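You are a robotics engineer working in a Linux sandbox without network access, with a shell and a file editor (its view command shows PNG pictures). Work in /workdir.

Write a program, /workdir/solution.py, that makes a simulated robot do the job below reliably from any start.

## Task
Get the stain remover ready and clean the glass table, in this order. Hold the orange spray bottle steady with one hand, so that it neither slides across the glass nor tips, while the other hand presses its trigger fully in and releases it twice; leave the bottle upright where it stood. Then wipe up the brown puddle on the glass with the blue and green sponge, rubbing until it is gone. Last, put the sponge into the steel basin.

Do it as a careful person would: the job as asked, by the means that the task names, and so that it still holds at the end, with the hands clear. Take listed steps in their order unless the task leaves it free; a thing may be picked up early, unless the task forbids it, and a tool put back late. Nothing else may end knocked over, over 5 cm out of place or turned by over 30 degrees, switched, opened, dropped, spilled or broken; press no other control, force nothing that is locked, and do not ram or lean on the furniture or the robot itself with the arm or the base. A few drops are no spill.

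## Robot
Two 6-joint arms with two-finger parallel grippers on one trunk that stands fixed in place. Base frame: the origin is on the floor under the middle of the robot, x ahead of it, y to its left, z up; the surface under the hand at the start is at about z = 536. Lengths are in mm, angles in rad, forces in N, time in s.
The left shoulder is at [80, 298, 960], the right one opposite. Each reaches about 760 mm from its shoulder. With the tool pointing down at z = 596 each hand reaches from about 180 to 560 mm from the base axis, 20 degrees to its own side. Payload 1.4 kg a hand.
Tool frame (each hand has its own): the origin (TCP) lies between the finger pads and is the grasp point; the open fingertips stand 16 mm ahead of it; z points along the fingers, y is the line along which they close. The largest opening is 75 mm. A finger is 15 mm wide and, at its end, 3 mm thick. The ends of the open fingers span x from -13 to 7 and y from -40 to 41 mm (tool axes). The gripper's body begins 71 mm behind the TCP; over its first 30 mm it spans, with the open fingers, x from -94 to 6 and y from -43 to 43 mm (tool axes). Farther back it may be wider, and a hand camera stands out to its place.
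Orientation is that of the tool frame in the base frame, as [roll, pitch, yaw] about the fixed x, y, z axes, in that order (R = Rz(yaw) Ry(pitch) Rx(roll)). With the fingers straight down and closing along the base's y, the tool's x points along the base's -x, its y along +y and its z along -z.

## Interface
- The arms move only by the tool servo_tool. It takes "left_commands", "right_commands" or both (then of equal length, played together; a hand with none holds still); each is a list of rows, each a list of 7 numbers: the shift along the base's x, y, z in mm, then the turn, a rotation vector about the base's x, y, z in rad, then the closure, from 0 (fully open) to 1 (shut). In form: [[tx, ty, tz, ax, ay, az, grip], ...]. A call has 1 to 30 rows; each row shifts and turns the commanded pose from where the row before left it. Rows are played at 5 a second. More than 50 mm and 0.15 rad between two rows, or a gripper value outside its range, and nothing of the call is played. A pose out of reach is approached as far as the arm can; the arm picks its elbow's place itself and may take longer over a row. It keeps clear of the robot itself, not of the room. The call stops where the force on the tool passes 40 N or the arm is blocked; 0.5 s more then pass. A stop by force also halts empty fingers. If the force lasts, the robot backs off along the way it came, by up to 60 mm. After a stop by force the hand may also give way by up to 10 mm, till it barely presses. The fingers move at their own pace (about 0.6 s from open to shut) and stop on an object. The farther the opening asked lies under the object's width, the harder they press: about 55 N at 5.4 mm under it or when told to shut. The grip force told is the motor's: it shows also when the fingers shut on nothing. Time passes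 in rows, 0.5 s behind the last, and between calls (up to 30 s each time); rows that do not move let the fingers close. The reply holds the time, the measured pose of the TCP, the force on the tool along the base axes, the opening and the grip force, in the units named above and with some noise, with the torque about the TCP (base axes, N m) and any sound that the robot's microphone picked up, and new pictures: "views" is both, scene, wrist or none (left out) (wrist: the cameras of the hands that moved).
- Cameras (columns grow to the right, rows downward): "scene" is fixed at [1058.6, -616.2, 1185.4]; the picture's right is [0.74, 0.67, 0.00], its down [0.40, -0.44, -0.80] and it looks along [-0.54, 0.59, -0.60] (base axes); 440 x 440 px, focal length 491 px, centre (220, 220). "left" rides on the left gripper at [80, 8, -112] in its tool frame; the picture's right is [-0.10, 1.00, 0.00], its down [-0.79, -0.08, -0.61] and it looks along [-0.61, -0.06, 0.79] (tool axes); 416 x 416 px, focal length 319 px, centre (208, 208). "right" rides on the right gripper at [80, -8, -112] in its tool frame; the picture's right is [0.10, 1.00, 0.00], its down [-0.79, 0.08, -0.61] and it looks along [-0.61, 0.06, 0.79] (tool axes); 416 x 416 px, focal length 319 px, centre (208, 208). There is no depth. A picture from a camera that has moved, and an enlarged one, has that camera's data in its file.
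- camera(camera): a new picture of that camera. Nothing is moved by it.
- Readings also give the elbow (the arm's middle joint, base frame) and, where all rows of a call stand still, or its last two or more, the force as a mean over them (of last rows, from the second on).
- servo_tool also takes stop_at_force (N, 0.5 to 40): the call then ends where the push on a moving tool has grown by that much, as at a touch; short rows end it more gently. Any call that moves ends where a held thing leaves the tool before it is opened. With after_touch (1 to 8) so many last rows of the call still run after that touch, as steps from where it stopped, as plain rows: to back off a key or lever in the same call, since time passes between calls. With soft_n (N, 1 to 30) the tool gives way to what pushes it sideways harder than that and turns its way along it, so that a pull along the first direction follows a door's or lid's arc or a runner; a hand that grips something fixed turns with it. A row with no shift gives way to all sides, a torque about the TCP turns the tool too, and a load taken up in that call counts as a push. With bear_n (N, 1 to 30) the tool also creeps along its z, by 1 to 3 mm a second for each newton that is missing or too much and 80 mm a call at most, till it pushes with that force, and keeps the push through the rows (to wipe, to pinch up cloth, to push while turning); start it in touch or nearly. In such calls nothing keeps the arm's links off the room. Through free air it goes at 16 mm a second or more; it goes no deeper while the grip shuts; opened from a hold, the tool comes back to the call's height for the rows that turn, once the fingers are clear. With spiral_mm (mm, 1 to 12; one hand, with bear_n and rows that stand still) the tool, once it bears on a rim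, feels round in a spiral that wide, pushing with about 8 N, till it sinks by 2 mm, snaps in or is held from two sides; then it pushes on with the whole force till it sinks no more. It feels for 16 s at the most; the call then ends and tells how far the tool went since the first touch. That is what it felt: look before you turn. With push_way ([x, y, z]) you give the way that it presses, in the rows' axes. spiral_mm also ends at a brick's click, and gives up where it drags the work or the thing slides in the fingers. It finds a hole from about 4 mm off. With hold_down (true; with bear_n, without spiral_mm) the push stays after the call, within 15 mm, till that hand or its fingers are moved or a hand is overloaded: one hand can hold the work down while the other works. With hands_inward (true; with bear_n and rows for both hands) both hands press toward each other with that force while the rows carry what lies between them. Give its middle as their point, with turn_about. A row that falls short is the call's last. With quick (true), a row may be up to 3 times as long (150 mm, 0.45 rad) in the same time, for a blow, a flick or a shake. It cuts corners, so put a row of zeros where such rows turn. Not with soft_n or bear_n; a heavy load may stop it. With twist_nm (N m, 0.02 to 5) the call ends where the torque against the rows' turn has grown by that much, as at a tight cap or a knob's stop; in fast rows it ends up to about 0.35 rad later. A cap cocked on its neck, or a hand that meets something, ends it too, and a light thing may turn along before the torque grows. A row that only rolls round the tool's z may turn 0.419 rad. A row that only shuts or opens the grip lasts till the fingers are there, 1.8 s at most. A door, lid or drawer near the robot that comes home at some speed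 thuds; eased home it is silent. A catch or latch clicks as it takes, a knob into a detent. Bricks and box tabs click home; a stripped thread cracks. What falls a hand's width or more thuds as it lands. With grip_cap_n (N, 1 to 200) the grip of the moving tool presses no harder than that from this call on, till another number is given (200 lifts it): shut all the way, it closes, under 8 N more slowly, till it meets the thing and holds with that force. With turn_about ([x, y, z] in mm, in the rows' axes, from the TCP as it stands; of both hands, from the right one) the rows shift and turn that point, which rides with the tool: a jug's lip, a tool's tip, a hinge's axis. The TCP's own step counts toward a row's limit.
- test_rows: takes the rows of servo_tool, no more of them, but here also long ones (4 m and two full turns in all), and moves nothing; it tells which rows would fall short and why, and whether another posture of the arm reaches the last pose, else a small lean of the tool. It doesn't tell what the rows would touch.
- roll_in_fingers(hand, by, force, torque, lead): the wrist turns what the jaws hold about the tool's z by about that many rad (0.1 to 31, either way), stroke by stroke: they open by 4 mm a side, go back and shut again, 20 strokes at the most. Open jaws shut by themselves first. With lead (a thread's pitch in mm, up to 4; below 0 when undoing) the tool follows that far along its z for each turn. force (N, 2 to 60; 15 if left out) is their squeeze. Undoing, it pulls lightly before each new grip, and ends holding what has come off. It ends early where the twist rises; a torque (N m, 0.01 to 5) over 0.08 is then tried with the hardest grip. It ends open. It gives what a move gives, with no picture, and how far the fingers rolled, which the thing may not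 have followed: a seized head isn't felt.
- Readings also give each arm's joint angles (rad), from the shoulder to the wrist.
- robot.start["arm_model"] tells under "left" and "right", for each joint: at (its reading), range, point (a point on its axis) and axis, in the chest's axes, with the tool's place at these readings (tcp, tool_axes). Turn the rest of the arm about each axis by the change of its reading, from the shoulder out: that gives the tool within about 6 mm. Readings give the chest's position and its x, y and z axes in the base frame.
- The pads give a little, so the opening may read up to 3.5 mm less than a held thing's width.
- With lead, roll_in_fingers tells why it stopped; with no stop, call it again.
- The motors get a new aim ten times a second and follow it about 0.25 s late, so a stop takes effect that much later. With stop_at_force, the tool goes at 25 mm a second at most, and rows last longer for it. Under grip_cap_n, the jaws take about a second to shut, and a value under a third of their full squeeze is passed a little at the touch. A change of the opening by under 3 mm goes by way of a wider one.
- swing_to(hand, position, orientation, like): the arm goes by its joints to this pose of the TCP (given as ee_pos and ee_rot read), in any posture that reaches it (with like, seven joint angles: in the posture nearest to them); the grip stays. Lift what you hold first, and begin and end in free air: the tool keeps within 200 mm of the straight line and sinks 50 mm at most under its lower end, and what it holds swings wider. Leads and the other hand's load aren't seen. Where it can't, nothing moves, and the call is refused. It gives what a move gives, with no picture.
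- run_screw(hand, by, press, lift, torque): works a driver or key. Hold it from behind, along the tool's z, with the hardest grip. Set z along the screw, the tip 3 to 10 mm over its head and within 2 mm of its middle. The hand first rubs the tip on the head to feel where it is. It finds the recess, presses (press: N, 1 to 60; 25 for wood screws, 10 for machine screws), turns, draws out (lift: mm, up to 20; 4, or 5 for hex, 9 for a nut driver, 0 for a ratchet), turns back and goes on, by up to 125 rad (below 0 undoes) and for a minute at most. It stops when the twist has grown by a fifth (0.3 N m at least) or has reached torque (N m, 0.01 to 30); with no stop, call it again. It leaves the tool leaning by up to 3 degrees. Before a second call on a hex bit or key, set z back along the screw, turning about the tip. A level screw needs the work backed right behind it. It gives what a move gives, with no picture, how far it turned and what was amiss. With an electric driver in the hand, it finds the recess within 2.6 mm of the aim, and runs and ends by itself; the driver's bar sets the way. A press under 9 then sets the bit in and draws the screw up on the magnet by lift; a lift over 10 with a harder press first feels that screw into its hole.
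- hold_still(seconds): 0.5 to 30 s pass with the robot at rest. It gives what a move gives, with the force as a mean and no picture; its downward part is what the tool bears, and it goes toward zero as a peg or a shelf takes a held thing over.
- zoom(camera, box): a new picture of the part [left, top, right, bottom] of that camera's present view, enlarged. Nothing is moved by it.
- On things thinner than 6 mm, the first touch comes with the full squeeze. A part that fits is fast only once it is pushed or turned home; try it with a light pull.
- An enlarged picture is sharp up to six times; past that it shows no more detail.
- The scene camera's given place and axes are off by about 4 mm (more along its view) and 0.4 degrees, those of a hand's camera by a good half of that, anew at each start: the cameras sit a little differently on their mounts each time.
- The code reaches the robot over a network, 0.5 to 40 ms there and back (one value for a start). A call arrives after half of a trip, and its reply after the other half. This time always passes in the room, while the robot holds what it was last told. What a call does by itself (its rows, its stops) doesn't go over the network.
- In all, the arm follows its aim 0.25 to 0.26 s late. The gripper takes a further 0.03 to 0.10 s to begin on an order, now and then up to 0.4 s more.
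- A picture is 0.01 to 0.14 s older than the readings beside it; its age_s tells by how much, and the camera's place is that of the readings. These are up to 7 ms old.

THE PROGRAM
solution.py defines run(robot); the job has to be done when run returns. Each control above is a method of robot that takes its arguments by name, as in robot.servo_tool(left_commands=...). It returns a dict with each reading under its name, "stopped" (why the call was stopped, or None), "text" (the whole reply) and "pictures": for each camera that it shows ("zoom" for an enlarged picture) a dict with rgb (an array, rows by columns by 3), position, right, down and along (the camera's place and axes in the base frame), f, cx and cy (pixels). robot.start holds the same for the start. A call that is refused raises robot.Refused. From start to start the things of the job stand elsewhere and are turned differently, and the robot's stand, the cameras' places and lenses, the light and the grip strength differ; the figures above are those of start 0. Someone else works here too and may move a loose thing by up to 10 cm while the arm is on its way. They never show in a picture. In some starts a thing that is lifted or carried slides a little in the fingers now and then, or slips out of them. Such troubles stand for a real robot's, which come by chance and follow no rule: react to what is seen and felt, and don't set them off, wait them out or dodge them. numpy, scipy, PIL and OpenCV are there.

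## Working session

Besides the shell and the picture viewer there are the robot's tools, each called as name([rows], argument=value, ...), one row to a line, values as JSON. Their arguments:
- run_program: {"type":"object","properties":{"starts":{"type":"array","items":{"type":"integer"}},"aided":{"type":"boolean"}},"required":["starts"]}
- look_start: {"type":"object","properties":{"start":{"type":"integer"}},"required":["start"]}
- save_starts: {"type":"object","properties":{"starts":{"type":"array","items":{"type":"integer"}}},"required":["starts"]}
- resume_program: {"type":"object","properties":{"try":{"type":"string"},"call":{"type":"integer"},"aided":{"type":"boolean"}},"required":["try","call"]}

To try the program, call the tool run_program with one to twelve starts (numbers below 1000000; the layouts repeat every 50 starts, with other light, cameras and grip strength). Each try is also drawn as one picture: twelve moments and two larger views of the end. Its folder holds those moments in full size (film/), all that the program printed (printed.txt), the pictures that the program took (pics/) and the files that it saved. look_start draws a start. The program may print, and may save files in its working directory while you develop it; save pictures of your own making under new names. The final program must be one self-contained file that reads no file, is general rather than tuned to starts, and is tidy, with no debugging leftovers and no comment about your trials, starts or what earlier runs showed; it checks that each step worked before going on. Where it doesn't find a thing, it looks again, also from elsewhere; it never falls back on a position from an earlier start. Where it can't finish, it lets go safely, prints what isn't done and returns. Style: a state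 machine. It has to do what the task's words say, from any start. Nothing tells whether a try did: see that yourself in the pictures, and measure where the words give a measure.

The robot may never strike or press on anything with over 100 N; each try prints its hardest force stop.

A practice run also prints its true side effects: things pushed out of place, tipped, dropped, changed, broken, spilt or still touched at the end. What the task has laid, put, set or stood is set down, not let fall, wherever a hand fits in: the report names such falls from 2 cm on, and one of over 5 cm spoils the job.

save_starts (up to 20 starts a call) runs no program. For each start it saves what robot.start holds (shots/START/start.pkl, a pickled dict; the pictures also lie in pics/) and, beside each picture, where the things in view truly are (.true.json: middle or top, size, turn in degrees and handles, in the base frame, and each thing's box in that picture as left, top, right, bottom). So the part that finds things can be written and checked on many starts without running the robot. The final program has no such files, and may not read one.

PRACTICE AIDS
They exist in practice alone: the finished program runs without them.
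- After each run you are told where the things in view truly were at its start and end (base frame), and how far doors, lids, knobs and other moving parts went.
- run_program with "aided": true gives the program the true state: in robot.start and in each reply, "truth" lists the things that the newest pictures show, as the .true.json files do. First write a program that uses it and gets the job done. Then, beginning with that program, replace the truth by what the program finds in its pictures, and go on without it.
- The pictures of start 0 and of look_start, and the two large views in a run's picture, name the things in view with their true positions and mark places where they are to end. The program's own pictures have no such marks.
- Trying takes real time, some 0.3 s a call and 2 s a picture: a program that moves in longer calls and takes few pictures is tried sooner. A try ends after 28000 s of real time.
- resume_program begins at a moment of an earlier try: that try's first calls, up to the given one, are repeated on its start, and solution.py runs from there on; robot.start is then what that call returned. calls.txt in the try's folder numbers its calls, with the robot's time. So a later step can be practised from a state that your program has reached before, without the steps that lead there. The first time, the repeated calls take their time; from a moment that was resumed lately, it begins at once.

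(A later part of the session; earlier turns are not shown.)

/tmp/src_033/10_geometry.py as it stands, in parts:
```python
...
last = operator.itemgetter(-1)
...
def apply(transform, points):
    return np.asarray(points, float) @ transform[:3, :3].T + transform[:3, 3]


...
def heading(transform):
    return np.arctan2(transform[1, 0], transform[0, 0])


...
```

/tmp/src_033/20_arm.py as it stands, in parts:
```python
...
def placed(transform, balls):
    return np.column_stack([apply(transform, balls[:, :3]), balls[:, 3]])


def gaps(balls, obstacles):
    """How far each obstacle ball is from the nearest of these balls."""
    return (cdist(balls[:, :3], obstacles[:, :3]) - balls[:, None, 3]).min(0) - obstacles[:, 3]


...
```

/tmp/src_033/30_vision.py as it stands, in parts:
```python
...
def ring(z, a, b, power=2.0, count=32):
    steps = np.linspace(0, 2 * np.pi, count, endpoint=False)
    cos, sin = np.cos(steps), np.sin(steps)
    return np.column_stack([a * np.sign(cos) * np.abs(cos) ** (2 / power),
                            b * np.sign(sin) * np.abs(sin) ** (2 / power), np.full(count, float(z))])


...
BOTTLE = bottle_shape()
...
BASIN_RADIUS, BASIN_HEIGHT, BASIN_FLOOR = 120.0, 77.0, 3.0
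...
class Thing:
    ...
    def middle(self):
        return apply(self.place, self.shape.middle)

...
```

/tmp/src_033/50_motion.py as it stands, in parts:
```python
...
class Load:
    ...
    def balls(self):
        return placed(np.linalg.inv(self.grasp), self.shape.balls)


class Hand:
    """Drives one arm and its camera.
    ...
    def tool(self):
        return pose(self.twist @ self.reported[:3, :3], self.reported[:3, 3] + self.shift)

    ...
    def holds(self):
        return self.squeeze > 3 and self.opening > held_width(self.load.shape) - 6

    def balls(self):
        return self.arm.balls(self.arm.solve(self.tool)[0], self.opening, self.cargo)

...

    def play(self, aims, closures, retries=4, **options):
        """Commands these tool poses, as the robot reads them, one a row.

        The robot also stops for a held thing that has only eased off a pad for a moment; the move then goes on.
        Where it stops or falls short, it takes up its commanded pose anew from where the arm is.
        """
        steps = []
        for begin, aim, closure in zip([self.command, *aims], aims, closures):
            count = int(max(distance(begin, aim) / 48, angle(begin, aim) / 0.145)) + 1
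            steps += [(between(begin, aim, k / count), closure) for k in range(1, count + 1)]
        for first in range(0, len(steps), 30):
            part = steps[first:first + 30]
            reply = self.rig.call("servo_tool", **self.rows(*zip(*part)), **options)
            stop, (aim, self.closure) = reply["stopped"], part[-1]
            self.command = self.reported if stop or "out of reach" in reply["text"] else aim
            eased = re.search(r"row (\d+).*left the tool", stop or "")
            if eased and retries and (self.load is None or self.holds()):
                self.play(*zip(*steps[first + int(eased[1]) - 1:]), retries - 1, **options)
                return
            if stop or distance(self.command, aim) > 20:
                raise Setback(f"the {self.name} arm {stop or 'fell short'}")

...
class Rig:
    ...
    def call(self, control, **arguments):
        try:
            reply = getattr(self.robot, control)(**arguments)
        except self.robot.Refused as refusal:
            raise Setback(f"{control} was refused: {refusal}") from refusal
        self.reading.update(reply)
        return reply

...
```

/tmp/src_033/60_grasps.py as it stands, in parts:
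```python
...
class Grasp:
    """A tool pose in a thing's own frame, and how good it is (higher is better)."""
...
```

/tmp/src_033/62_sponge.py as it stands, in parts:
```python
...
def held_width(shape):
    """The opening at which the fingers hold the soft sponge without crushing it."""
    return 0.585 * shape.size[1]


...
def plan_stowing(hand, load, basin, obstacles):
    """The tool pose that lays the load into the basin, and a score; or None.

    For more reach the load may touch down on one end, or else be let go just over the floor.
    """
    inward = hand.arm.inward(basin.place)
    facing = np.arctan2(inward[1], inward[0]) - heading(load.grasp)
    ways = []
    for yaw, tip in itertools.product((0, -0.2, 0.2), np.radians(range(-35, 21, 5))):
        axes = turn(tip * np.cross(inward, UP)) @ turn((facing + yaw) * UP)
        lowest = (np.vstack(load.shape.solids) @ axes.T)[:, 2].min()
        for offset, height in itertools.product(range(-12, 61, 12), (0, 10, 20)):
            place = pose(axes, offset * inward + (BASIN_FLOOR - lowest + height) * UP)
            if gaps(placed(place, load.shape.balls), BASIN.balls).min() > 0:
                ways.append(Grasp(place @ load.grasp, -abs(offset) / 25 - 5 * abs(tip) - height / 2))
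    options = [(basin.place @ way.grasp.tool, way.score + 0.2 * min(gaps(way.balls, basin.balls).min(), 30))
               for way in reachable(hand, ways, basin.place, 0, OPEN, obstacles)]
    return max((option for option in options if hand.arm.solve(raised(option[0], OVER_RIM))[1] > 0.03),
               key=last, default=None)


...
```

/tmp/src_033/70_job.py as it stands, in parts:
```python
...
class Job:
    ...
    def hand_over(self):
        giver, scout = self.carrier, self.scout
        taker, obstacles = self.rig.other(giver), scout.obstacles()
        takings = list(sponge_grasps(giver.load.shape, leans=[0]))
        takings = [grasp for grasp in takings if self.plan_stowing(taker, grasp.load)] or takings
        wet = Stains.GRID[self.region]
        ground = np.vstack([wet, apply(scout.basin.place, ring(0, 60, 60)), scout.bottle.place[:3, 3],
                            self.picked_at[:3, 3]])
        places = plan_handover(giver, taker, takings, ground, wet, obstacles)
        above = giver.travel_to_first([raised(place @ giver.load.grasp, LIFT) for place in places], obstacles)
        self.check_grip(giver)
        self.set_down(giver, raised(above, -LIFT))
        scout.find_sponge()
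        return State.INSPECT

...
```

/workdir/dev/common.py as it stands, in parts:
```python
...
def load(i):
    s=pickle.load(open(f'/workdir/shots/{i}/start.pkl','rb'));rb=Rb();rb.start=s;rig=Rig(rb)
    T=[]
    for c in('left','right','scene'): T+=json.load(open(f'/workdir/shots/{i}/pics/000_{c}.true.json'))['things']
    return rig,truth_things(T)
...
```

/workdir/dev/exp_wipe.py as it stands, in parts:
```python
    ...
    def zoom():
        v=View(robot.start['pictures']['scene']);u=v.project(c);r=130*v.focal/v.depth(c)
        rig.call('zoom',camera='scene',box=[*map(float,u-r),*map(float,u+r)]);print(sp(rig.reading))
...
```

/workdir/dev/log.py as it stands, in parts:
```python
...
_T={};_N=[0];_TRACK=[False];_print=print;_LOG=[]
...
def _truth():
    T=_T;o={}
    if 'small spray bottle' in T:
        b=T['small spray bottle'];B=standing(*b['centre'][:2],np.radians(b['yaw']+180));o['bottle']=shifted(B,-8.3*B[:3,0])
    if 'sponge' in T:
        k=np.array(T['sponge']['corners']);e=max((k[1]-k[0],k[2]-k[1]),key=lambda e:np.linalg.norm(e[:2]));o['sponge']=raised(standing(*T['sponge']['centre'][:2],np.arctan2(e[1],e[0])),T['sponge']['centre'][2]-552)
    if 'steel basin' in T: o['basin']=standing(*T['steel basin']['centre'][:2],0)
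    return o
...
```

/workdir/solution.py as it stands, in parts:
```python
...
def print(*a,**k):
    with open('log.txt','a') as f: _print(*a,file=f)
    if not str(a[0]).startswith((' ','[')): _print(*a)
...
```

```bash
cd /workdir; for d in runs/034_*; do echo "== $d"; grep  "left the tool\|^\[.*\(pick\|wipe\|hand_over\|stow\)\|set down\|held sp\|stains\|wipe plan" $d/log.txt | sed 's/(.*hand): the held.*//' | tr '\n' ';' | sed 's/  */ /g; s/stopped in //g' | cut -c1-900; echo; done
```

```text
== runs/034_start1
 stains 6836 [368.9 122.1 536. ];[71] t=88 pick;[84] t=109 wipe; wipe plan 1709 covered 0.998 rows 96;[98] t=142 hand_over; held sponge: believed [377.6 113.3 596.3] true [383.0, 110.0, 592.0]; set down at [375. 115. 552.] tip 0 gap 243; stains 0 ;[111] t=180 pick;[126] t=203 stow; held sponge: believed [ 477.4 -319.2 669.9] true [485.0, -315.0, 672.0]; set down at [ 481.4 -318.1 558.9] tip 5 gap 30;

== runs/034_start12
 stains 6628 [380.7 127.2 536. ];[76] t=87 pick;[91] t=109 wipe; wipe plan 1657 covered 1.0 rows 88;[102] t=140 hand_over; held sponge: believed [401.1 -9.9 597.3] true [397.0, -24.0, 594.0]; set down at [400. -10. 552.] tip 0 gap 136; stains 0 ;[121] t=178 pick; ! call 134 row 2 ;[136] t=201 stow; held sponge: believed [ 608.4 -292.7 682. ] true [600.0, -291.0, 684.0]; set down at [ 609.2 -294.2 572.9] tip 25 gap 27;

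== runs/034_start14
 stains 6800 [446.8 117.2 536. ];[74] t=88 pick;[91] t=106 wipe; wipe plan 1700 covered 1.0 rows 88;[102] t=136 hand_over; held sponge: believed [449.7 -85.4 597. ] true [449.0, -84.0, 591.0]; set down at [450. -85. 552.] tip 0 gap 100; stains 0 ;[115] t=170 pick;[128] t=194 stow; held sponge: believed [ 533.8 -336.9 677.6] true [526.0, -328.0, 672.0]; set down at [ 535.9 -337.7 566.4] tip 15 gap 35;

== runs/034_start17
 stains 5572 [412.7 152.6 536. ];[81] t=92 pick; ! call 96 row 3 ;[97] t=110 wipe; wipe plan 1393 covered 1.0 rows 80;[108] t=137 hand_over; held sponge: believed [424.2 40. 597.2] true [420.0, 64.0, 592.0]; set down at [425. 40. 552.] tip 0 gap 142; stains 0 ;[131] t=181 pick;[145] t=200 stow; held sponge: believed [ 625.9 -216.7 673.7] true [618.0, -208.0, 678.0]; set down at [ 627.4 -216.2 562.7] tip 10 gap 23;

== runs/034_start2
 stains 6816 [374.6 124. 536. ];[72] t=75 pick;[85] t=91 wipe; wipe plan 1704 covered 1.0 rows 88;[96] t=120 hand_over; held sponge: believed [401.4 -35.1 597.2] true [404.0, -29.0, 592.0]; set down at [400. -35. 552.] tip 0 gap 50; stains 0 ;[109] t=156 pick;[125] t=180 stow; held sponge: believed [ 565.6 -210.8 669.6] true [559.0, -207.0, 669.0]; set down at [ 566.6 -210.2 558.9] tip 5 gap 30;

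== runs/034_start23
 stains 6880 [370.2 124.6 536. ];[69] t=86 pick;[87] t=110 wipe; wipe plan 1720 covered 1.0 rows 96;[99] t=141 hand_over; held sponge: believed [399.4 -12.2 597. ] true [404.0, 6.0, 588.0]; set down at [400. -10. 552.] tip 0 gap 49; stains 0 ;[119] t=185 pick;[134] t=210 stow; held sponge: believed [ 570.2 -227.9 670.6] true [565.0, -219.0, 670.0]; set down at [ 572.6 -228.2 559.3] tip 5 gap 30;

== runs/034_start26
 stains 6012 [366.7 122.8 536. ];[85] t=96 pick; ! call 98 row 2 ; ! call 99 row 2 ;[101] t=117 wipe; wipe plan 1503 covered 1.0 rows 88;[113] t=149 hand_over; held sponge: believed [401. -9.6 596.5] true [405.0, -22.0, 595.0]; set down at [400. -10. 552.] tip 0 gap 118; stains 596 [402.7 127.4 536. ];[131] t=190 pick; ! call 145 row 2 ;[147] t=210 wipe; wipe plan 149 covered 1.0 rows 42; ! call 155 row 5 ; ! call 158 row 12 ; ! call 159 row 1 ; ! call 160 row 1 ; ! call 161 row 1 ; ! call 162 row 1 ;Setback while wiping: the left arm row 1 ; ! call 163 row 2 ; ! call 164 row 2 ; ! call 165 row 1 ; ! call 166 row 1 ; ! call 167 row 1 ; stains 144 [411.3 109.5 536. ];[180] t=255 pick; ! call 192 row 3 ;[194] t=276 wipe; wipe plan 36 covered 1.0 rows 20;[205] t=292 hand_over; held sponge: believed [400.5 -9.7 598.3] true [404.0, -11.0, 597.0]; set down at [400. -10. 552.] tip 0 gap 117; ! 

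== runs/034_start3
 stains 6960 [372.2 124.7 536. ];[67] t=78 pick;[83] t=98 wipe; wipe plan 1740 covered 1.0 rows 88;[94] t=126 hand_over; held sponge: believed [352. 14.7 598.9] true [360.0, 18.0, 597.0]; set down at [350. 15. 552.] tip 0 gap 186; stains 0 ;[107] t=159 pick;[129] t=189 stow; held sponge: believed [ 521.8 -338.2 669.2] true [522.0, -323.0, 672.0]; set down at [ 522.6 -337.9 558.9] tip 5 gap 29;

== runs/034_start4
 stains 6452 [372.4 112.8 536. ];[68] t=83 pick;[82] t=101 wipe; wipe plan 1613 covered 1.0 rows 88;[93] t=129 hand_over; held sponge: believed [375.8 -35.3 596.4] true [388.0, -21.0, 590.0]; set down at [375. -35. 552.] tip 0 gap 120; stains 0 ;[111] t=179 pick;[125] t=202 stow; held sponge: believed [ 503.6 -354.9 677.1] true [506.0, -352.0, 678.0]; set down at [ 503.9 -353.5 566.4] tip 15 gap 32;

== runs/034_start7
 stains 6848 [374. 121.5 536. ];[82] t=84 pick;[95] t=101 wipe; wipe plan 1712 covered 1.0 rows 88;[106] t=130 hand_over; held sponge: believed [401. -10.3 597.9] true [403.0, -15.0, 595.0]; set down at [400. -10. 552.] tip 0 gap 155; stains 0 ;[126] t=169 pick;[139] t=190 stow; held sponge: believed [ 651.6 -275.8 690.6] true [651.0, -264.0, 683.0]; set down at [ 652.8 -274.4 580.8] tip 35 gap 24;

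== runs/034_start8
 stains 6656 [374.5 110.9 536. ];[95] t=93 pick;[111] t=113 wipe; wipe plan 1664 covered 1.0 rows 88;[122] t=141 hand_over; held sponge: believed [373.8 -35.3 597.4] true [373.0, -17.0, 592.0]; set down at [375. -35. 552.] tip 0 gap 97; stains 0 ;[140] t=188 pick;[154] t=211 stow; held sponge: believed [ 494.2 -300.3 678.2] true [493.0, -287.0, 674.0]; set down at [ 495.9 -298. 566.4] tip 15 gap 34;

== runs/034_start9
 stains 6772 [374.6 120.6 536. ];[74] t=80 pick;[88] t=98 wipe; wipe plan 1693 covered 1.0 rows 88;[99] t=126 hand_over; held sponge: believed [349.6 -35.4 597.8] true [365.0, -15.0, 595.0]; set down at [350. -35. 552.] tip 0 gap 73; stains 0 ;[112] t=165 pick;[126] t=189 stow; held sponge: believed [ 463.9 -297.9 677.9] true [464.0, -304.0, 684.0]; set down at [ 465.9 -296. 566.4] tip 15 gap 31;
```

```bash
cd /workdir; cat > dev/exp_grip.py <<'E'
def run(robot):
    def rep(tag,r): print(tag, r['stopped'] and r['stopped'][:40], r['left_ee_pos'], r['left_contact_force'], r['left_opening'], r['left_grip_force'], [t['centre'] for t in r.get('truth') or [] if t['name']=='sponge'])
    rep('start',dict(robot.start,stopped=None))
    for k in range(4): rep('still',robot.hold_still(seconds=0.5))
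    c=1-37.15/75
    r=robot.zoom(camera='left',box=[60,100,356,396])
    for k in range(3): rep('up',robot.servo_tool(left_commands=[[0,0,3,0,0,0,c]]*3))
    for w in (33,):
        c=1-w/75
        rep('set%d'%w,robot.servo_tool(left_commands=[[0,0,0,0,0,0,c]]*4))
        for k in range(3): rep('still',robot.hold_still(seconds=0.5))
        for k in range(6): rep('ud',robot.servo_tool(left_commands=[[0,0,6*(-1)**k,0,0,0,c]]*4))
        r=robot.zoom(camera='left',box=[60,100,356,396])
E
cp dev/exp_grip.py solution.py
```

```text
(no output)
```

resume_program(try="034_start26", call=160, aided=true)

```text
start 26: the program ran to its end; ended at 249 s after 19 calls; force stops 0; side effects: none; picture: runs/035_start26/film.png
truly, at the start (base frame, mm): small spray bottle middle [475.0, 150.0, 648.0], turned 129.0 degrees; small spray bottle trigger middle [494.0, 127.0, 716.0], turned to -0.0 degrees (shut 0.0, open 20.0); sponge middle [443.0, 357.0, 552.0]; steel basin middle [629.0, -226.0, 575.0], turned 16.0 degrees
truly, at the end (base frame, mm): small spray bottle middle [473.0, 150.0, 648.0], turned 128.0 degrees; small spray bottle trigger middle [492.0, 126.0, 716.0], turned to -0.0 degrees (shut 0.0, open 20.0); sponge middle [330.0, -2.0, 552.0]; steel basin middle [629.0, -226.0, 575.0], turned 16.0 degrees
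truly, parts that move: small spray bottle trigger turns from 0 (shut) to 20 (open) degrees: -0 at the start, -0 to 20 on the way, -0 at the end
start None [333.9, 122.0, 560.5] [-0.3, 1.3, 1.5] 37.7 0.1 [[330.0, -2.0, 552.0]]
still None [333.9, 121.7, 560.6] [-0.1, 1.8, -0.1] 37.7 0.1 [[330.0, -2.0, 552.0]]
still None [333.9, 121.7, 560.6] [0.5, 0.4, -0.2] 37.7 0.1 [[330.0, -2.0, 552.0]]
still None [333.9, 121.6, 560.6] [0.6, 1.1, 0.3] 37.7 0.0 [[330.0, -2.0, 552.0]]
still None [333.8, 121.6, 560.6] [0.4, -0.1, -0.3] 37.7 0.1 [[330.0, -2.0, 552.0]]
up None [329.6, 122.8, 566.2] [2.1, -1.1, -3.5] 37.7 0.0 [[330.0, -2.0, 552.0]]
up None [329.7, 121.5, 574.8] [2.2, -0.7, -3.6] 37.7 0.1 [[330.0, -2.0, 552.0]]
up None [328.4, 122.2, 582.8] [0.7, 0.8, -3.0] 37.7 0.1 [[330.0, -2.0, 552.0]]
set33 None [327.7, 122.5, 583.8] [1.3, -1.4, -2.5] 32.8 0.0 [[330.0, -2.0, 552.0]]
still None [327.7, 122.5, 583.9] [1.5, -1.6, -2.8] 32.8 0.1 [[330.0, -2.0, 552.0]]
still None [327.7, 122.4, 583.9] [2.2, -0.8, -3.6] 32.8 0.0 [[330.0, -2.0, 552.0]]
still None [327.6, 122.4, 583.9] [1.5, -0.4, -3.1] 32.8 0.1 [[330.0, -2.0, 552.0]]
ud None [329.2, 121.5, 607.6] [2.6, -0.9, -3.3] 32.8 0.0 [[330.0, -2.0, 552.0]]
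ud None [330.4, 120.1, 592.2] [-2.0, 1.8, 3.3] 32.8 0.1 [[330.0, -2.0, 552.0]]
ud None [330.1, 119.8, 609.1] [3.7, -0.8, -5.2] 32.8 0.1 [[330.0, -2.0, 552.0]]
ud None [330.7, 119.3, 591.6] [-1.9, 2.2, 2.7] 32.8 0.1 [[330.0, -2.0, 552.0]]
ud None [328.8, 120.7, 607.1] [1.8, -0.1, -2.4] 32.8 0.0 [[330.0, -2.0, 552.0]]
ud None [329.5, 120.7, 590.9] [-1.7, 1.4, 3.1] 32.8 0.1 [[330.0, -2.0, 552.0]]
```

View /workdir/runs/035_start26/film.png

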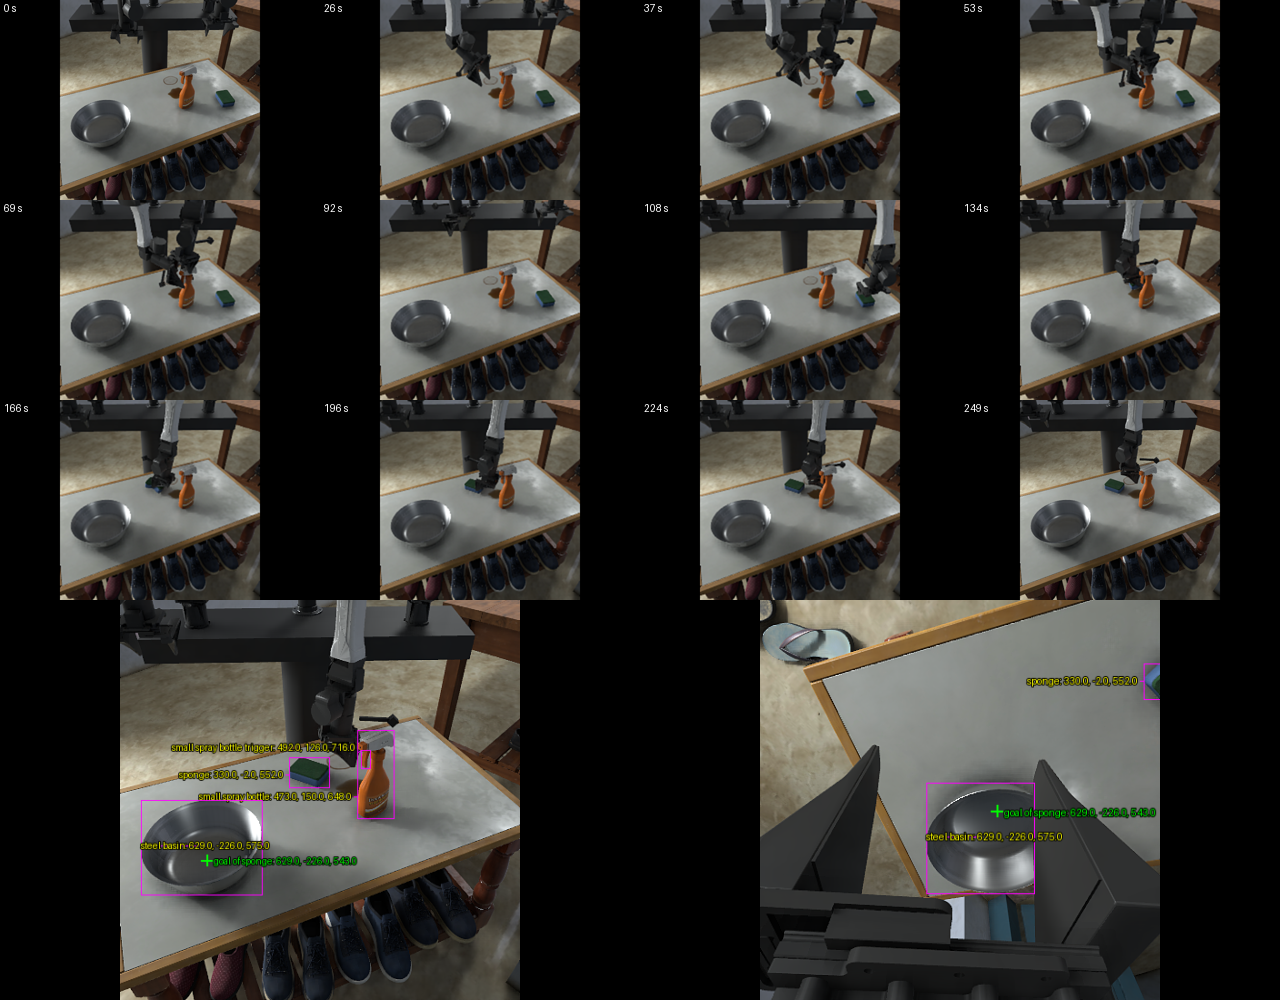

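```bash
cd /workdir; head -5 runs/035_start26/calls.txt; sed -n '100,150p' runs/034_start26/calls.txt | tr '\n' ';'; cat runs/035_start26/printed.txt | head -5
```

```text
1 0.1 s test_rows
2 1.4 s servo_tool
3 1.5 s test_rows
4 3.8 s servo_tool
5 3.9 s camera
100 115.3 s servo_tool;101 116.8 s servo_tool;102 116.8 s camera;103 117.0 s zoom;104 117.9 s zoom;105 119.0 s zoom;106 119.7 s test_rows;107 125.1 s servo_tool;108 126.4 s servo_tool;109 127.8 s servo_tool;110 134.4 s servo_tool;111 140.9 s servo_tool;112 147.1 s servo_tool;113 148.6 s servo_tool;114 163.4 s test_rows;115 170.0 s servo_tool;116 170.0 s camera;117 171.5 s servo_tool;118 172.8 s servo_tool;119 173.6 s servo_tool;120 174.9 s servo_tool;121 177.1 s servo_tool;122 177.2 s test_rows;123 182.9 s servo_tool;124 183.0 s camera;125 183.1 s zoom;126 183.8 s zoom;127 185.1 s test_rows;128 187.2 s servo_tool;129 187.3 s camera;130 187.7 s test_rows;131 189.8 s servo_tool;132 192.9 s test_rows;133 198.7 s servo_tool;134 198.7 s camera;135 198.9 s test_rows;136 200.3 s servo_tool;137 200.3 s camera;138 201.4 s servo_tool;139 201.5 s camera;140 203.1 s servo_tool;141 203.9 s servo_tool;142 204.6 s servo_tool;143 204.7 s camera;144 205.5 s servo_tool;145 206.8 s servo_tool;146 208.6 s servo_tool;147 210.2 s servo_tool;148 210.3 s camera;149 210.4 s zoom;150 211.4 s zoom;start None [333.9, 122.0, 560.5] [-0.3, 1.3, 1.5] 37.7 0.1 [[330.0, -2.0, 552.0]]
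still None [333.9, 121.7, 560.6] [-0.1, 1.8, -0.1] 37.7 0.1 [[330.0, -2.0, 552.0]]
still None [333.9, 121.7, 560.6] [0.5, 0.4, -0.2] 37.7 0.1 [[330.0, -2.0, 552.0]]
still None [333.9, 121.6, 560.6] [0.6, 1.1, 0.3] 37.7 0.0 [[330.0, -2.0, 552.0]]
still None [333.8, 121.6, 560.6] [0.4, -0.1, -0.3] 37.7 0.1 [[330.0, -2.0, 552.0]]
```

```bash
cd /workdir; sed -n '90,101p' runs/034_start26/calls.txt | tr '\n' ';'; cat > dev/exp_grip.py <<'E'
import numpy as np
def run(robot):
    st={'r':dict(robot.start)}
    p0=np.array(robot.start['left_ee_pos']);st['c']=p0.copy()
    def go(pts,w):
        c=1-w/75;n=0;pts=[np.array(p,float) for p in pts];log=[]
        while pts and n<12:
            rows=[[*(b-a).round(3).tolist(),0,0,0,c] for a,b in zip([st['c']]+[p0+p for p in pts],[p0+p for p in pts])]
            r=robot.servo_tool(left_commands=rows)
            if r['stopped']:
                n+=1;k=int(r['stopped'].split('row ')[1].split()[0]);pts=pts[k-1:];st['c']=np.array(r['left_ee_pos']);log.append((k,r['left_opening'],r['left_grip_force']))
            else: st['c']=p0+pts[-1];pts=[]
        return n,r['left_opening'],r['left_grip_force'],log
    def sp(): return [(t['centre'],t.get('tilt')) for t in robot.camera(camera='left').get('truth') or [] if t['name']=='sponge']
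    print('start',p0,robot.start['left_opening'],sp())
    for w in (45,41,37,33,29):
        print('== width',w,go([(0,0,0)]*7,w))
        for rep in range(2):
            print(' up',go([(0,0,z) for z in (9,18,27,36,45)],w),sp())
            print(' down',go([(0,0,z) for z in (36,27,18,9,4,0,-4,-8)],w))
            print(' wipe',go([(x,0,-8) for x in (12,24,36,24,12,0,-12,-24,-36,-24,-12,0)]+[(0,y,-8) for y in (12,24,12,0,-12,-24,-12,0)],w),sp())
        go([(0,0,-4),(0,0,0),(0,0,3)],w);go([(0,0,3)]*4,75);print(' open',sp())
E
cp dev/exp_grip.py solution.py
```

```text
90 106.8 s servo_tool;91 106.9 s camera;92 108.2 s servo_tool;93 109.0 s servo_tool;94 109.0 s camera;95 110.6 s servo_tool;96 110.7 s camera;97 111.5 s servo_tool;98 112.8 s servo_tool;99 113.7 s servo_tool;100 115.3 s servo_tool;101 116.8 s servo_tool;
```

resume_program(try="034_start26", call=96, aided=true)

```text
start 26: the simulator could not run this start; take another
```

resume_program(try="034_start26", call=97, aided=true)

```text
start 26: the program crashed; ended at 227 s after 93 calls; force stops 0; side effects: sponge is still touched; picture: runs/037_start26/film.png
truly, at the start (base frame, mm): small spray bottle middle [475.0, 150.0, 648.0], turned 129.0 degrees; small spray bottle trigger middle [494.0, 127.0, 716.0], turned to -0.0 degrees (shut 0.0, open 20.0); sponge middle [443.0, 357.0, 552.0]; steel basin middle [629.0, -226.0, 575.0], turned 16.0 degrees
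truly, at the end (base frame, mm): small spray bottle middle [473.0, 150.0, 648.0], turned 128.0 degrees; small spray bottle trigger middle [492.0, 126.0, 716.0], turned to -0.0 degrees (shut 0.0, open 20.0); sponge middle [392.0, 350.0, 555.0]; steel basin middle [629.0, -226.0, 575.0], turned 16.0 degrees; navy trainer middle [506.0, 401.0, 206.0], turned -67.0 degrees; navy trainer middle [521.0, 292.0, 206.0], turned -72.0 degrees
truly, parts that move: small spray bottle trigger turns from 0 (shut) to 20 (open) degrees: -0 at the start, -0 to 20 on the way, -0 at the end
(1, 46.8, 6.4), (1, 46.4, 6.8), (1, 48.7, 5.7), (1, 46.6, 6.9), (1, 48.8, 5.8), (1, 42.4, 7.7)])
 up (0, 45.7, 0.2, []) [([438.0, 357.0, 589.0], None)]
 down (0, 43.1, 8.7, [])
 wipe (0, 44.8, 7.7, []) [([446.0, 354.0, 552.0], None)]
 up (0, 42.9, 7.9, []) [([438.0, 354.0, 588.0], None)]
 down (0, 44.7, 7.8, [])
 wipe (0, 43.5, 8.3, []) [([447.0, 355.0, 552.0], None)]
 open [([444.0, 354.0, 552.0], None)]
== width 41 (3, 38.6, 9.2, [(4, 45.3, 6.5), (3, 45.1, 6.5), (2, 40.6, 7.6)])
 up (0, 41.6, 7.4, []) [([439.0, 356.0, 585.0], None)]
 down (5, 40.1, 8.6, [(4, 43.4, 12.2), (3, 42.6, 6.4), (3, 45.1, 6.3), (1, 44.5, 6.8), (1, 41.0, 7.3)])
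 wipe (0, 42.3, 7.8, []) [([446.0, 357.0, 552.0], None)]
 up (0, 41.9, 7.6, []) [([441.0, 357.0, 587.0], None)]
 down (0, 42.1, 7.6, [])
 wipe (0, 42.1, 8.3, []) [([448.0, 359.0, 552.0], None)]
 open [([447.0, 359.0, 552.0], None)]
== width 37 (1, 38.9, 15.6, [(4, 36.6, 9.2)])
 up (3, 37.9, 7.6, [(2, 41.6, 6.2), (2, 41.2, 6.4), (3, 37.9, 7.1)]) [([435.0, 356.0, 577.0], None)]
 down (0, 38.0, 8.6, [])
 wipe (0, 38.1, 9.0, []) [([451.0, 358.0, 552.0], None)]
 up (0, 38.1, 7.7, []) [([440.0, 355.0, 581.0], None)]
 down (0, 38.1, 8.8, [])
 wipe (0, 38.3, 8.9, []) [([446.0, 357.0, 552.0], None)]
 open [([445.0, 357.0, 552.0], None)]
== width 33 (4, 26.3, 16.1, [(4, 38.0, 8.6), (3, 36.7, 9.3), (2, 37.5, 7.9), (1, 37.0, 12.1)])
 up (3, 33.1, 9.4, [(3, 34.8, 9.1), (3, 35.0, 9.1), (1, 32.8, 9.2)]) [([434.0, 356.0, 579.0], None)]
 down (0, 34.4, 8.7, [])
 wipe (4, 33.7, 9.9, [(4, 35.1, 8.6), (2, 37.4, 7.8), (2, 36.7, 8.9), (2, 37.3, 7.3)]) [([435.0, 356.0, 558.0], None)]
 up (0, 33.3, 8.1, []) [([385.0, 348.0, 591.0], None)]
 down (0, 33.3, 8.4, [])
 wipe (0, 33.8, 9.0, []) [([424.0, 354.0, 563.0], None)]
 open [([387.0, 347.0, 552.0], None)]
Traceback (most recent call last):
  File "solution.py", line 17, in run
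    print('== width',w,go([(0,0,0)]*7,w))
                       ~~^^^^^^^^^^^^^^^
  File "solution.py", line 9, in go
    r=robot.servo_tool(left_commands=rows)
Refused: row 1 steps farther than a row can; nothing moved
```

```bash
cd /workdir; head -4 runs/037_start26/printed.txt | cut -c1-600; ls runs/037_start26/pics | tail -30 | tr '\n' ' '
```

```text
start [440.  356.5 562.2] 74.9 [([443.0, 357.0, 552.0], None)]
== width 45 (11, 42.3, 8.1, [(7, 46.4, 6.3), (1, 48.7, 5.8), (1, 49.6, 5.2), (1, 48.0, 9.5), (1, 49.1, 5.9), (1, 46.8, 6.4), (1, 46.4, 6.8), (1, 48.7, 5.7), (1, 46.6, 6.9), (1, 48.8, 5.8), (1, 42.4, 7.7)])
 up (0, 45.7, 0.2, []) [([438.0, 357.0, 589.0], None)]
 down (0, 43.1, 8.7, [])
152_left.json 152_left.png 161_left.json 161_left.png 163_left.json 163_left.png 167_left.json 167_left.png 170_left.json 170_left.png 178_left.json 178_left.png 181_left.json 181_left.png 183_left.json 183_left.png 187_left.json 187_left.png 190_left.json 190_left.png 201_left.json 201_left.png 209_left.json 209_left.png 211_left.json 211_left.png 214_left.json 214_left.png 217_left.json 217_left.png 
```

```bash
cd /workdir; cat > dev/exp_grip.py <<'E'
import numpy as np
def run(robot):
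    def mv(w,n=1,dz=0,**k):
        r=robot.servo_tool(left_commands=[[0,0,dz,0,0,0,1-w/75]]*n,**k)
        return (r['stopped'].split('(')[0][11:] if r['stopped'] else '',r['left_opening'],r['left_grip_force'])
    def series(n=6):
        return [(r['left_opening'],r['left_grip_force']) for r in (robot.hold_still(seconds=0.5) for k in range(n))]
    for w,cap in ((37,200),(37,200),(37,200),(37,14),(37,14),(37,14),(45,200),(37,10),(37,10)):
        print('==',w,cap,mv(w,7,grip_cap_n=cap));print('   still',series());print('   again',[mv(w,2) for k in range(3)])
        mv(75,4)
    for rep in range(3):
        r=robot.servo_tool(left_commands=[[0,0,0,0,0,0,1-w/75] for w in (66,61,56,51,46,41,37,37,37)],grip_cap_n=200)
        print('== steps',r['stopped'],r['left_opening'],r['left_grip_force']);print('   still',series(4));mv(75,4)
E
cp dev/exp_grip.py solution.py
```

```text
(no output)
```

resume_program(try="034_start26", call=97, aided=true)

```text
start 26: the program ran to its end; ended at 264 s after 117 calls; force stops 0; side effects: sponge was laid on the spill, not wiped over it; picture: runs/038_start26/film.png
truly, at the start (base frame, mm): small spray bottle middle [475.0, 150.0, 648.0], turned 129.0 degrees; small spray bottle trigger middle [494.0, 127.0, 716.0], turned to -0.0 degrees (shut 0.0, open 20.0); sponge middle [443.0, 357.0, 552.0]; steel basin middle [629.0, -226.0, 575.0], turned 16.0 degrees
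truly, at the end (base frame, mm): small spray bottle middle [473.0, 150.0, 648.0], turned 128.0 degrees; small spray bottle trigger middle [492.0, 126.0, 716.0], turned to -0.0 degrees (shut 0.0, open 20.0); sponge middle [440.0, 357.0, 552.0]; steel basin middle [629.0, -226.0, 575.0], turned 16.0 degrees; navy trainer middle [506.0, 401.0, 206.0], turned -67.0 degrees; navy trainer middle [521.0, 292.0, 206.0], turned -72.0 degrees
truly, parts that move: small spray bottle trigger turns from 0 (shut) to 20 (open) degrees: -0 at the start, -0 to -0 on the way, -0 at the end
== 37 200 ('row 2 ', 41.3, 7.4)
   still [(40.6, 8.7), (37.6, 9.1), (37.6, 10.1), (37.6, 9.8), (37.6, 9.4), (37.6, 9.7)]
   again [('', 37.6, 9.8), ('', 37.6, 9.8), ('', 37.6, 9.4)]
== 37 200 ('row 3 ', 38.7, 9.0)
   still [(37.3, 8.8), (37.3, 9.4), (37.3, 9.1), (37.3, 9.2), (37.3, 9.2), (37.3, 8.9)]
   again [('', 37.3, 9.0), ('', 37.3, 10.0), ('', 37.3, 9.0)]
== 37 200 ('row 2 ', 41.3, 6.7)
   still [(40.9, 7.3), (41.2, 6.7), (34.7, 10.0), (34.6, 9.7), (34.5, 10.0), (40.3, 8.6)]
   again [('', 36.9, 8.5), ('', 37.1, 6.2), ('', 38.3, 8.0)]
== 37 14 ('', 37.2, 7.3)
   still [(37.2, 7.2), (37.2, 7.7), (37.2, 7.5), (37.2, 7.8), (37.2, 7.6), (37.2, 7.9)]
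   again [('', 37.2, 7.4), ('', 37.2, 7.4), ('', 37.2, 7.2)]
== 37 14 ('row 2 ', 40.6, 8.7)
   still [(37.9, 6.9), (37.9, 7.4), (37.9, 6.8), (37.9, 7.7), (37.9, 7.1), (37.9, 6.7)]
   again [('', 37.9, 6.7), ('', 37.9, 6.6), ('', 37.9, 7.1)]
== 37 14 ('row 2 ', 40.2, 9.5)
   still [(37.2, 6.6), (37.2, 6.8), (37.2, 6.5), (37.2, 6.7), (37.2, 6.2), (37.2, 6.6)]
   again [('', 37.2, 6.9), ('', 37.2, 7.2), ('', 37.2, 7.0)]
== 45 200 ('row 7 ', 46.2, 4.3)
   still [(45.5, 4.7), (45.5, 4.9), (45.5, 3.9), (45.5, 5.0), (45.5, 4.0), (45.5, 4.9)]
   again [('', 45.5, 4.2), ('', 45.5, 4.8), ('', 45.5, 3.6)]
== 37 10 ('row 3 ', 40.3, 5.5)
   still [(40.9, 4.8), (36.9, 5.8), (36.9, 5.5), (36.9, 5.2), (36.9, 4.9), (36.9, 5.7)]
   again [('', 36.9, 5.5), ('row 2 ', 36.9, 5.9), ('', 36.9, 5.2)]
== 37 10 ('row 2 ', 40.2, 3.9)
   still [(37.3, 3.5), (37.3, 4.0), (37.3, 3.8), (37.3, 4.0), (37.3, 4.0), (37.3, 3.7)]
   again [('', 37.3, 4.0), ('', 37.3, 4.0), ('', 37.3, 3.9)]
== steps stopped in row 6 (left hand): the held thing left the tool; the commanded pose is now the measured one 41.5 3.2
   still [(41.6, 3.0), (41.4, 2.2), (41.4, 3.7), (41.4, 2.6)]
== steps stopped in row 8 (left hand): the held thing left the tool; the commanded pose is now the measured one 39.7 3.7
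   still [(40.1, 2.7), (40.2, 2.4), (35.4, 3.0), (40.3, 2.4)]
== steps None 36.9 0.0
   still [(36.9, 0.1), (36.9, 0.1), (36.9, 0.0), (36.9, 0.1)]
```

```bash
cd /workdir; cat runs/038_start26/printed.txt | cut -c1-300
```

```text
== 37 200 ('row 2 ', 41.3, 7.4)
   still [(40.6, 8.7), (37.6, 9.1), (37.6, 10.1), (37.6, 9.8), (37.6, 9.4), (37.6, 9.7)]
   again [('', 37.6, 9.8), ('', 37.6, 9.8), ('', 37.6, 9.4)]
== 37 200 ('row 3 ', 38.7, 9.0)
   still [(37.3, 8.8), (37.3, 9.4), (37.3, 9.1), (37.3, 9.2), (37.3, 9.2), (37.3, 8.9)]
   again [('', 37.3, 9.0), ('', 37.3, 10.0), ('', 37.3, 9.0)]
== 37 200 ('row 2 ', 41.3, 6.7)
   still [(40.9, 7.3), (41.2, 6.7), (34.7, 10.0), (34.6, 9.7), (34.5, 10.0), (40.3, 8.6)]
   again [('', 36.9, 8.5), ('', 37.1, 6.2), ('', 38.3, 8.0)]
== 37 14 ('', 37.2, 7.3)
   still [(37.2, 7.2), (37.2, 7.7), (37.2, 7.5), (37.2, 7.8), (37.2, 7.6), (37.2, 7.9)]
   again [('', 37.2, 7.4), ('', 37.2, 7.4), ('', 37.2, 7.2)]
== 37 14 ('row 2 ', 40.6, 8.7)
   still [(37.9, 6.9), (37.9, 7.4), (37.9, 6.8), (37.9, 7.7), (37.9, 7.1), (37.9, 6.7)]
   again [('', 37.9, 6.7), ('', 37.9, 6.6), ('', 37.9, 7.1)]
== 37 14 ('row 2 ', 40.2, 9.5)
   still [(37.2, 6.6), (37.2, 6.8), (37.2, 6.5), (37.2, 6.7), (37.2, 6.2), (37.2, 6.6)]
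   again [('', 37.2, 6.9), ('', 37.2, 7.2), ('', 37.2, 7.0)]
== 45 200 ('row 7 ', 46.2, 4.3)
   still [(45.5, 4.7), (45.5, 4.9), (45.5, 3.9), (45.5, 5.0), (45.5, 4.0), (45.5, 4.9)]
   again [('', 45.5, 4.2), ('', 45.5, 4.8), ('', 45.5, 3.6)]
== 37 10 ('row 3 ', 40.3, 5.5)
   still [(40.9, 4.8), (36.9, 5.8), (36.9, 5.5), (36.9, 5.2), (36.9, 4.9), (36.9, 5.7)]
   again [('', 36.9, 5.5), ('row 2 ', 36.9, 5.9), ('', 36.9, 5.2)]
== 37 10 ('row 2 ', 40.2, 3.9)
   still [(37.3, 3.5), (37.3, 4.0), (37.3, 3.8), (37.3, 4.0), (37.3, 4.0), (37.3, 3.7)]
   again [('', 37.3, 4.0), ('', 37.3, 4.0), ('', 37.3, 3.9)]
== steps stopped in row 6 (left hand): the held thing left the tool; the commanded pose is now the measured one 41.5 3.2
   still [(41.6, 3.0), (41.4, 2.2), (41.4, 3.7), (41.4, 2.6)]
== steps stopped in row 8 (left hand): the held thing left the tool; the commanded pose is now the measured one 39.7 3.7
   still [(40.1, 2.7), (40.2, 2.4), (35.4, 3.0), (40.3, 2.4)]
== steps None 36.9 0.0
   still [(36.9, 0.1), (36.9, 0.1), (36.9, 0.0), (36.9, 0.1)]
```

```bash
cd /workdir; python3 - <<'E'
import re
def sub(f,a,b):
    s=open(f).read();assert s.count(a)==1,(f,a,s.count(a));open(f,'w').write(s.replace(a,b))
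sub('src/50_motion.py','''        return self.squeeze > 3 and self.opening > held_width(self.load.shape) - 6
''','''        """Whether the fingers press on the load. They may ease off it for a moment, so a no is read again."""
        for _ in range(4):
            if self.squeeze > 2 and self.opening > held_width(self.load.shape) - 6:
                return True
            self.rig.call("hold_still", seconds=0.5)
        return False
''')
sub('src/50_motion.py','retries=4,','retries=25,')
sub('src/62_sponge.py','''                ways.append(Grasp(place @ load.grasp, -abs(offset) / 25 - 5 * abs(tip) - height / 2))
''','''                fall = apply(place, load.shape.middle)[2] - load.shape.middle[2] - BASIN_FLOOR
                ways.append(Grasp(place @ load.grasp, -abs(offset) / 25 - fall / 8 - max(0, fall - 12) / 2 - height / 3))
''')
sub('src/70_job.py','''        takings = [grasp for grasp in takings if self.plan_stowing(taker, grasp.load)] or takings
''','''        takings = [replace(grasp, merit=grasp.merit + last(plan)) for grasp in takings
                   if (plan := self.plan_stowing(taker, grasp.load))] or takings
''')
E
cat >> dev/log.py <<'E'
_fo=Hand.follow
def follow(self,path,closures=None,touching=False,**k):
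    if not(self.load and touching and len(path)>12 and self.rig.robot.start.get('truth') and _WIPETRACK): return _fo(self,path,closures,touching,**k)
    for i in range(0,len(path),11):
        _fo(self,path[i:i+11],None,True,**k);self.rig.call('camera',camera=self.name)
        P=self.tool@np.linalg.inv(self.load.grasp);T=_truth();b=_T['small spray bottle']
        sb=Thing(self.load.shape,T['sponge']);d=cdist(apply(T['sponge'],np.vstack([ring(10,47,31.7,8,64)])),apply(T['bottle'],ring(10,40.8,25.9,2.6,64))).min()
        e=T['sponge'][:3,3]-P[:3,3]
        print(f"       wipe err base{e} own{P[:3,:3].T@e} yaw{np.degrees((heading(T['sponge'])-heading(P)+np.pi/2)%np.pi-np.pi/2):.0f} dist {d:.0f} handgap {gaps(self.balls()[:26],placed(T['bottle'],BOTTLE.balls)).min():.0f} B{b['centre']} {b['yaw']} F{self.rig.reading[self.name+'_contact_force']}")
Hand.follow=follow
_WIPETRACK=True
E
./build.sh src/[0-9]* dev/log.py
```

```text
(no output)
```

run_program(starts=[0,11,16,7,19,26,18,20], aided=true)

```text
start 0: the program ran to its end; ended at 212 s after 170 calls; force stops 0; side effects: none; picture: runs/039_start0/film.png
truly, at the start (base frame, mm): small spray bottle middle [575.0, 165.0, 648.0], turned -177.0 degrees; small spray bottle trigger middle [605.0, 167.0, 716.0], turned to -0.0 degrees (shut 0.0, open 20.0); sponge middle [509.0, 298.0, 552.0]; steel basin middle [723.0, -215.0, 575.0], turned 119.0 degrees
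truly, at the end (base frame, mm): small spray bottle middle [572.0, 171.0, 648.0], turned -180.0 degrees; small spray bottle trigger middle [603.0, 171.0, 716.0], turned to -0.0 degrees (shut 0.0, open 20.0); sponge middle [698.0, -211.0, 556.0]; steel basin middle [723.0, -215.0, 575.0], turned 119.0 degrees
truly, parts that move: small spray bottle trigger turns from 0 (shut) to 20 (open) degrees: -0 at the start, -0 to 20 on the way, -0 at the end
The job is done.

start 11: the program ran to its end; ended at 397 s after 327 calls; force stops 0; side effects: none; picture: runs/039_start11/film.png
truly, at the start (base frame, mm): small spray bottle middle [489.0, 36.0, 648.0], turned -26.0 degrees; small spray bottle trigger middle [462.0, 49.0, 716.0], turned to -0.0 degrees (shut 0.0, open 20.0); sponge middle [404.0, 296.0, 552.0]; steel basin middle [525.0, -327.0, 575.0], turned -136.0 degrees
truly, at the end (base frame, mm): small spray bottle middle [490.0, 33.0, 648.0], turned -31.0 degrees; small spray bottle trigger middle [464.0, 49.0, 716.0], turned to -0.0 degrees (shut 0.0, open 20.0); sponge middle [520.0, -313.0, 556.0]; steel basin middle [525.0, -327.0, 575.0], turned -136.0 degrees
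truly, parts that move: small spray bottle trigger turns from 0 (shut) to 20 (open) degrees: -0 at the start, -0 to 20 on the way, -0 at the end
Setback while reaching for the trigger: the left hand stays 4 mm off its grasp
Setback while picking up the sponge: the right arm stopped in row 1 (right hand): the arm was blocked (forearm on something outside); the commanded pose is now the measured one
The job is done.

start 16: the program ran to its end; ended at 241 s after 185 calls; force stops 0; side effects: none; picture: runs/039_start16/film.png
truly, at the start (base frame, mm): small spray bottle middle [593.0, 28.0, 648.0], turned 96.0 degrees; small spray bottle trigger middle [596.0, -3.0, 716.0], turned to -0.0 degrees (shut 0.0, open 20.0); sponge middle [348.0, 298.0, 552.0]; steel basin middle [628.0, -245.0, 575.0], turned 61.0 degrees
truly, at the end (base frame, mm): small spray bottle middle [592.0, 28.0, 648.0], turned 96.0 degrees; small spray bottle trigger middle [595.0, -3.0, 716.0], turned to -0.0 degrees (shut 0.0, open 20.0); sponge middle [612.0, -234.0, 556.0]; steel basin middle [628.0, -245.0, 575.0], turned 61.0 degrees
truly, parts that move: small spray bottle trigger turns from 0 (shut) to 20 (open) degrees: -0 at the start, -0 to 20 on the way, -0 at the end
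The job is done.

start 7: the program ran to its end; ended at 226 s after 172 calls; force stops 0; side effects: none; picture: runs/039_start7/film.png
truly, at the start (base frame, mm): small spray bottle middle [518.0, -47.0, 648.0], turned -125.0 degrees; small spray bottle trigger middle [536.0, -22.0, 716.0], turned to -0.0 degrees (shut 0.0, open 20.0); sponge middle [531.0, 223.0, 552.0]; steel basin middle [658.0, -276.0, 575.0], turned 48.0 degrees
truly, at the end (base frame, mm): small spray bottle middle [518.0, -46.0, 648.0], turned -125.0 degrees; small spray bottle trigger middle [536.0, -21.0, 716.0], turned to -0.0 degrees (shut 0.0, open 20.0); sponge middle [656.0, -258.0, 556.0]; steel basin middle [658.0, -276.0, 575.0], turned 48.0 degrees
truly, parts that move: small spray bottle trigger turns from 0 (shut) to 20 (open) degrees: -0 at the start, -0 to 20 on the way, -0 at the end
The job is done.

start 19: the program ran to its end; ended at 212 s after 159 calls; force stops 0; side effects: none; picture: runs/039_start19/film.png
truly, at the start (base frame, mm): small spray bottle middle [472.0, -128.0, 648.0], turned 38.0 degrees; small spray bottle trigger middle [448.0, -146.0, 716.0], turned to -0.0 degrees (shut 0.0, open 20.0); sponge middle [423.0, 320.0, 552.0]; steel basin middle [713.0, -282.0, 575.0], turned 147.0 degrees
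truly, at the end (base frame, mm): small spray bottle middle [470.0, -127.0, 648.0], turned 37.0 degrees; small spray bottle trigger middle [446.0, -146.0, 716.0], turned to -0.0 degrees (shut 0.0, open 20.0); sponge middle [699.0, -287.0, 556.0]; steel basin middle [713.0, -282.0, 575.0], turned 147.0 degrees
truly, parts that move: small spray bottle trigger turns from 0 (shut) to 20 (open) degrees: -0 at the start, -0 to 20 on the way, -0 at the end
The job is done.

start 26: the program ran to its end; ended at 621 s after 420 calls; force stops 0; side effects: none; picture: runs/039_start26/film.png
truly, at the start (base frame, mm): small spray bottle middle [475.0, 150.0, 648.0], turned 129.0 degrees; small spray bottle trigger middle [494.0, 127.0, 716.0], turned to -0.0 degrees (shut 0.0, open 20.0); sponge middle [443.0, 357.0, 552.0]; steel basin middle [629.0, -226.0, 575.0], turned 16.0 degrees
truly, at the end (base frame, mm): small spray bottle middle [474.0, 150.0, 648.0], turned 128.0 degrees; small spray bottle trigger middle [493.0, 126.0, 716.0], turned to -0.0 degrees (shut 0.0, open 20.0); sponge middle [610.0, -211.0, 556.0]; steel basin middle [629.0, -226.0, 575.0], turned 16.0 degrees
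truly, parts that move: small spray bottle trigger turns from 0 (shut) to 20 (open) degrees: -0 at the start, -0 to 20 on the way, -0 at the end
Not done: the puddle is not gone.

start 18: the program ran to its end; ended at 231 s after 158 calls; force stops 0; side effects: none; picture: runs/039_start18/film.png
truly, at the start (base frame, mm): small spray bottle middle [444.0, -39.0, 648.0], turned 78.0 degrees; small spray bottle trigger middle [438.0, -69.0, 716.0], turned to -0.0 degrees (shut 0.0, open 20.0); sponge middle [508.0, 146.0, 552.0]; steel basin middle [494.0, -320.0, 575.0], turned 72.0 degrees
truly, at the end (base frame, mm): small spray bottle middle [441.0, -40.0, 648.0], turned 76.0 degrees; small spray bottle trigger middle [433.0, -69.0, 716.0], turned to -0.0 degrees (shut 0.0, open 20.0); sponge middle [491.0, -309.0, 556.0]; steel basin middle [494.0, -320.0, 575.0], turned 72.0 degrees
truly, parts that move: small spray bottle trigger turns from 0 (shut) to 20 (open) degrees: -0 at the start, -0 to 20 on the way, -0 at the end
The job is done.

start 20: the program ran to its end; ended at 223 s after 160 calls; force stops 0; side effects: none; picture: runs/039_start20/film.png
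truly, at the start (base frame, mm): small spray bottle middle [591.0, 164.0, 648.0], turned 77.0 degrees; small spray bottle trigger middle [584.0, 135.0, 716.0], turned to -0.0 degrees (shut 0.0, open 20.0); sponge middle [546.0, 410.0, 552.0]; steel basin middle [518.0, -265.0, 575.0], turned 160.0 degrees
truly, at the end (base frame, mm): small spray bottle middle [587.0, 165.0, 648.0], turned 77.0 degrees; small spray bottle trigger middle [580.0, 135.0, 716.0], turned to -0.0 degrees (shut 0.0, open 20.0); sponge middle [517.0, -252.0, 556.0]; steel basin middle [518.0, -265.0, 575.0], turned 160.0 degrees
truly, parts that move: small spray bottle trigger turns from 0 (shut) to 20 (open) degrees: -0 at the start, -0 to 20 on the way, -0 at the end
The job is done.
```

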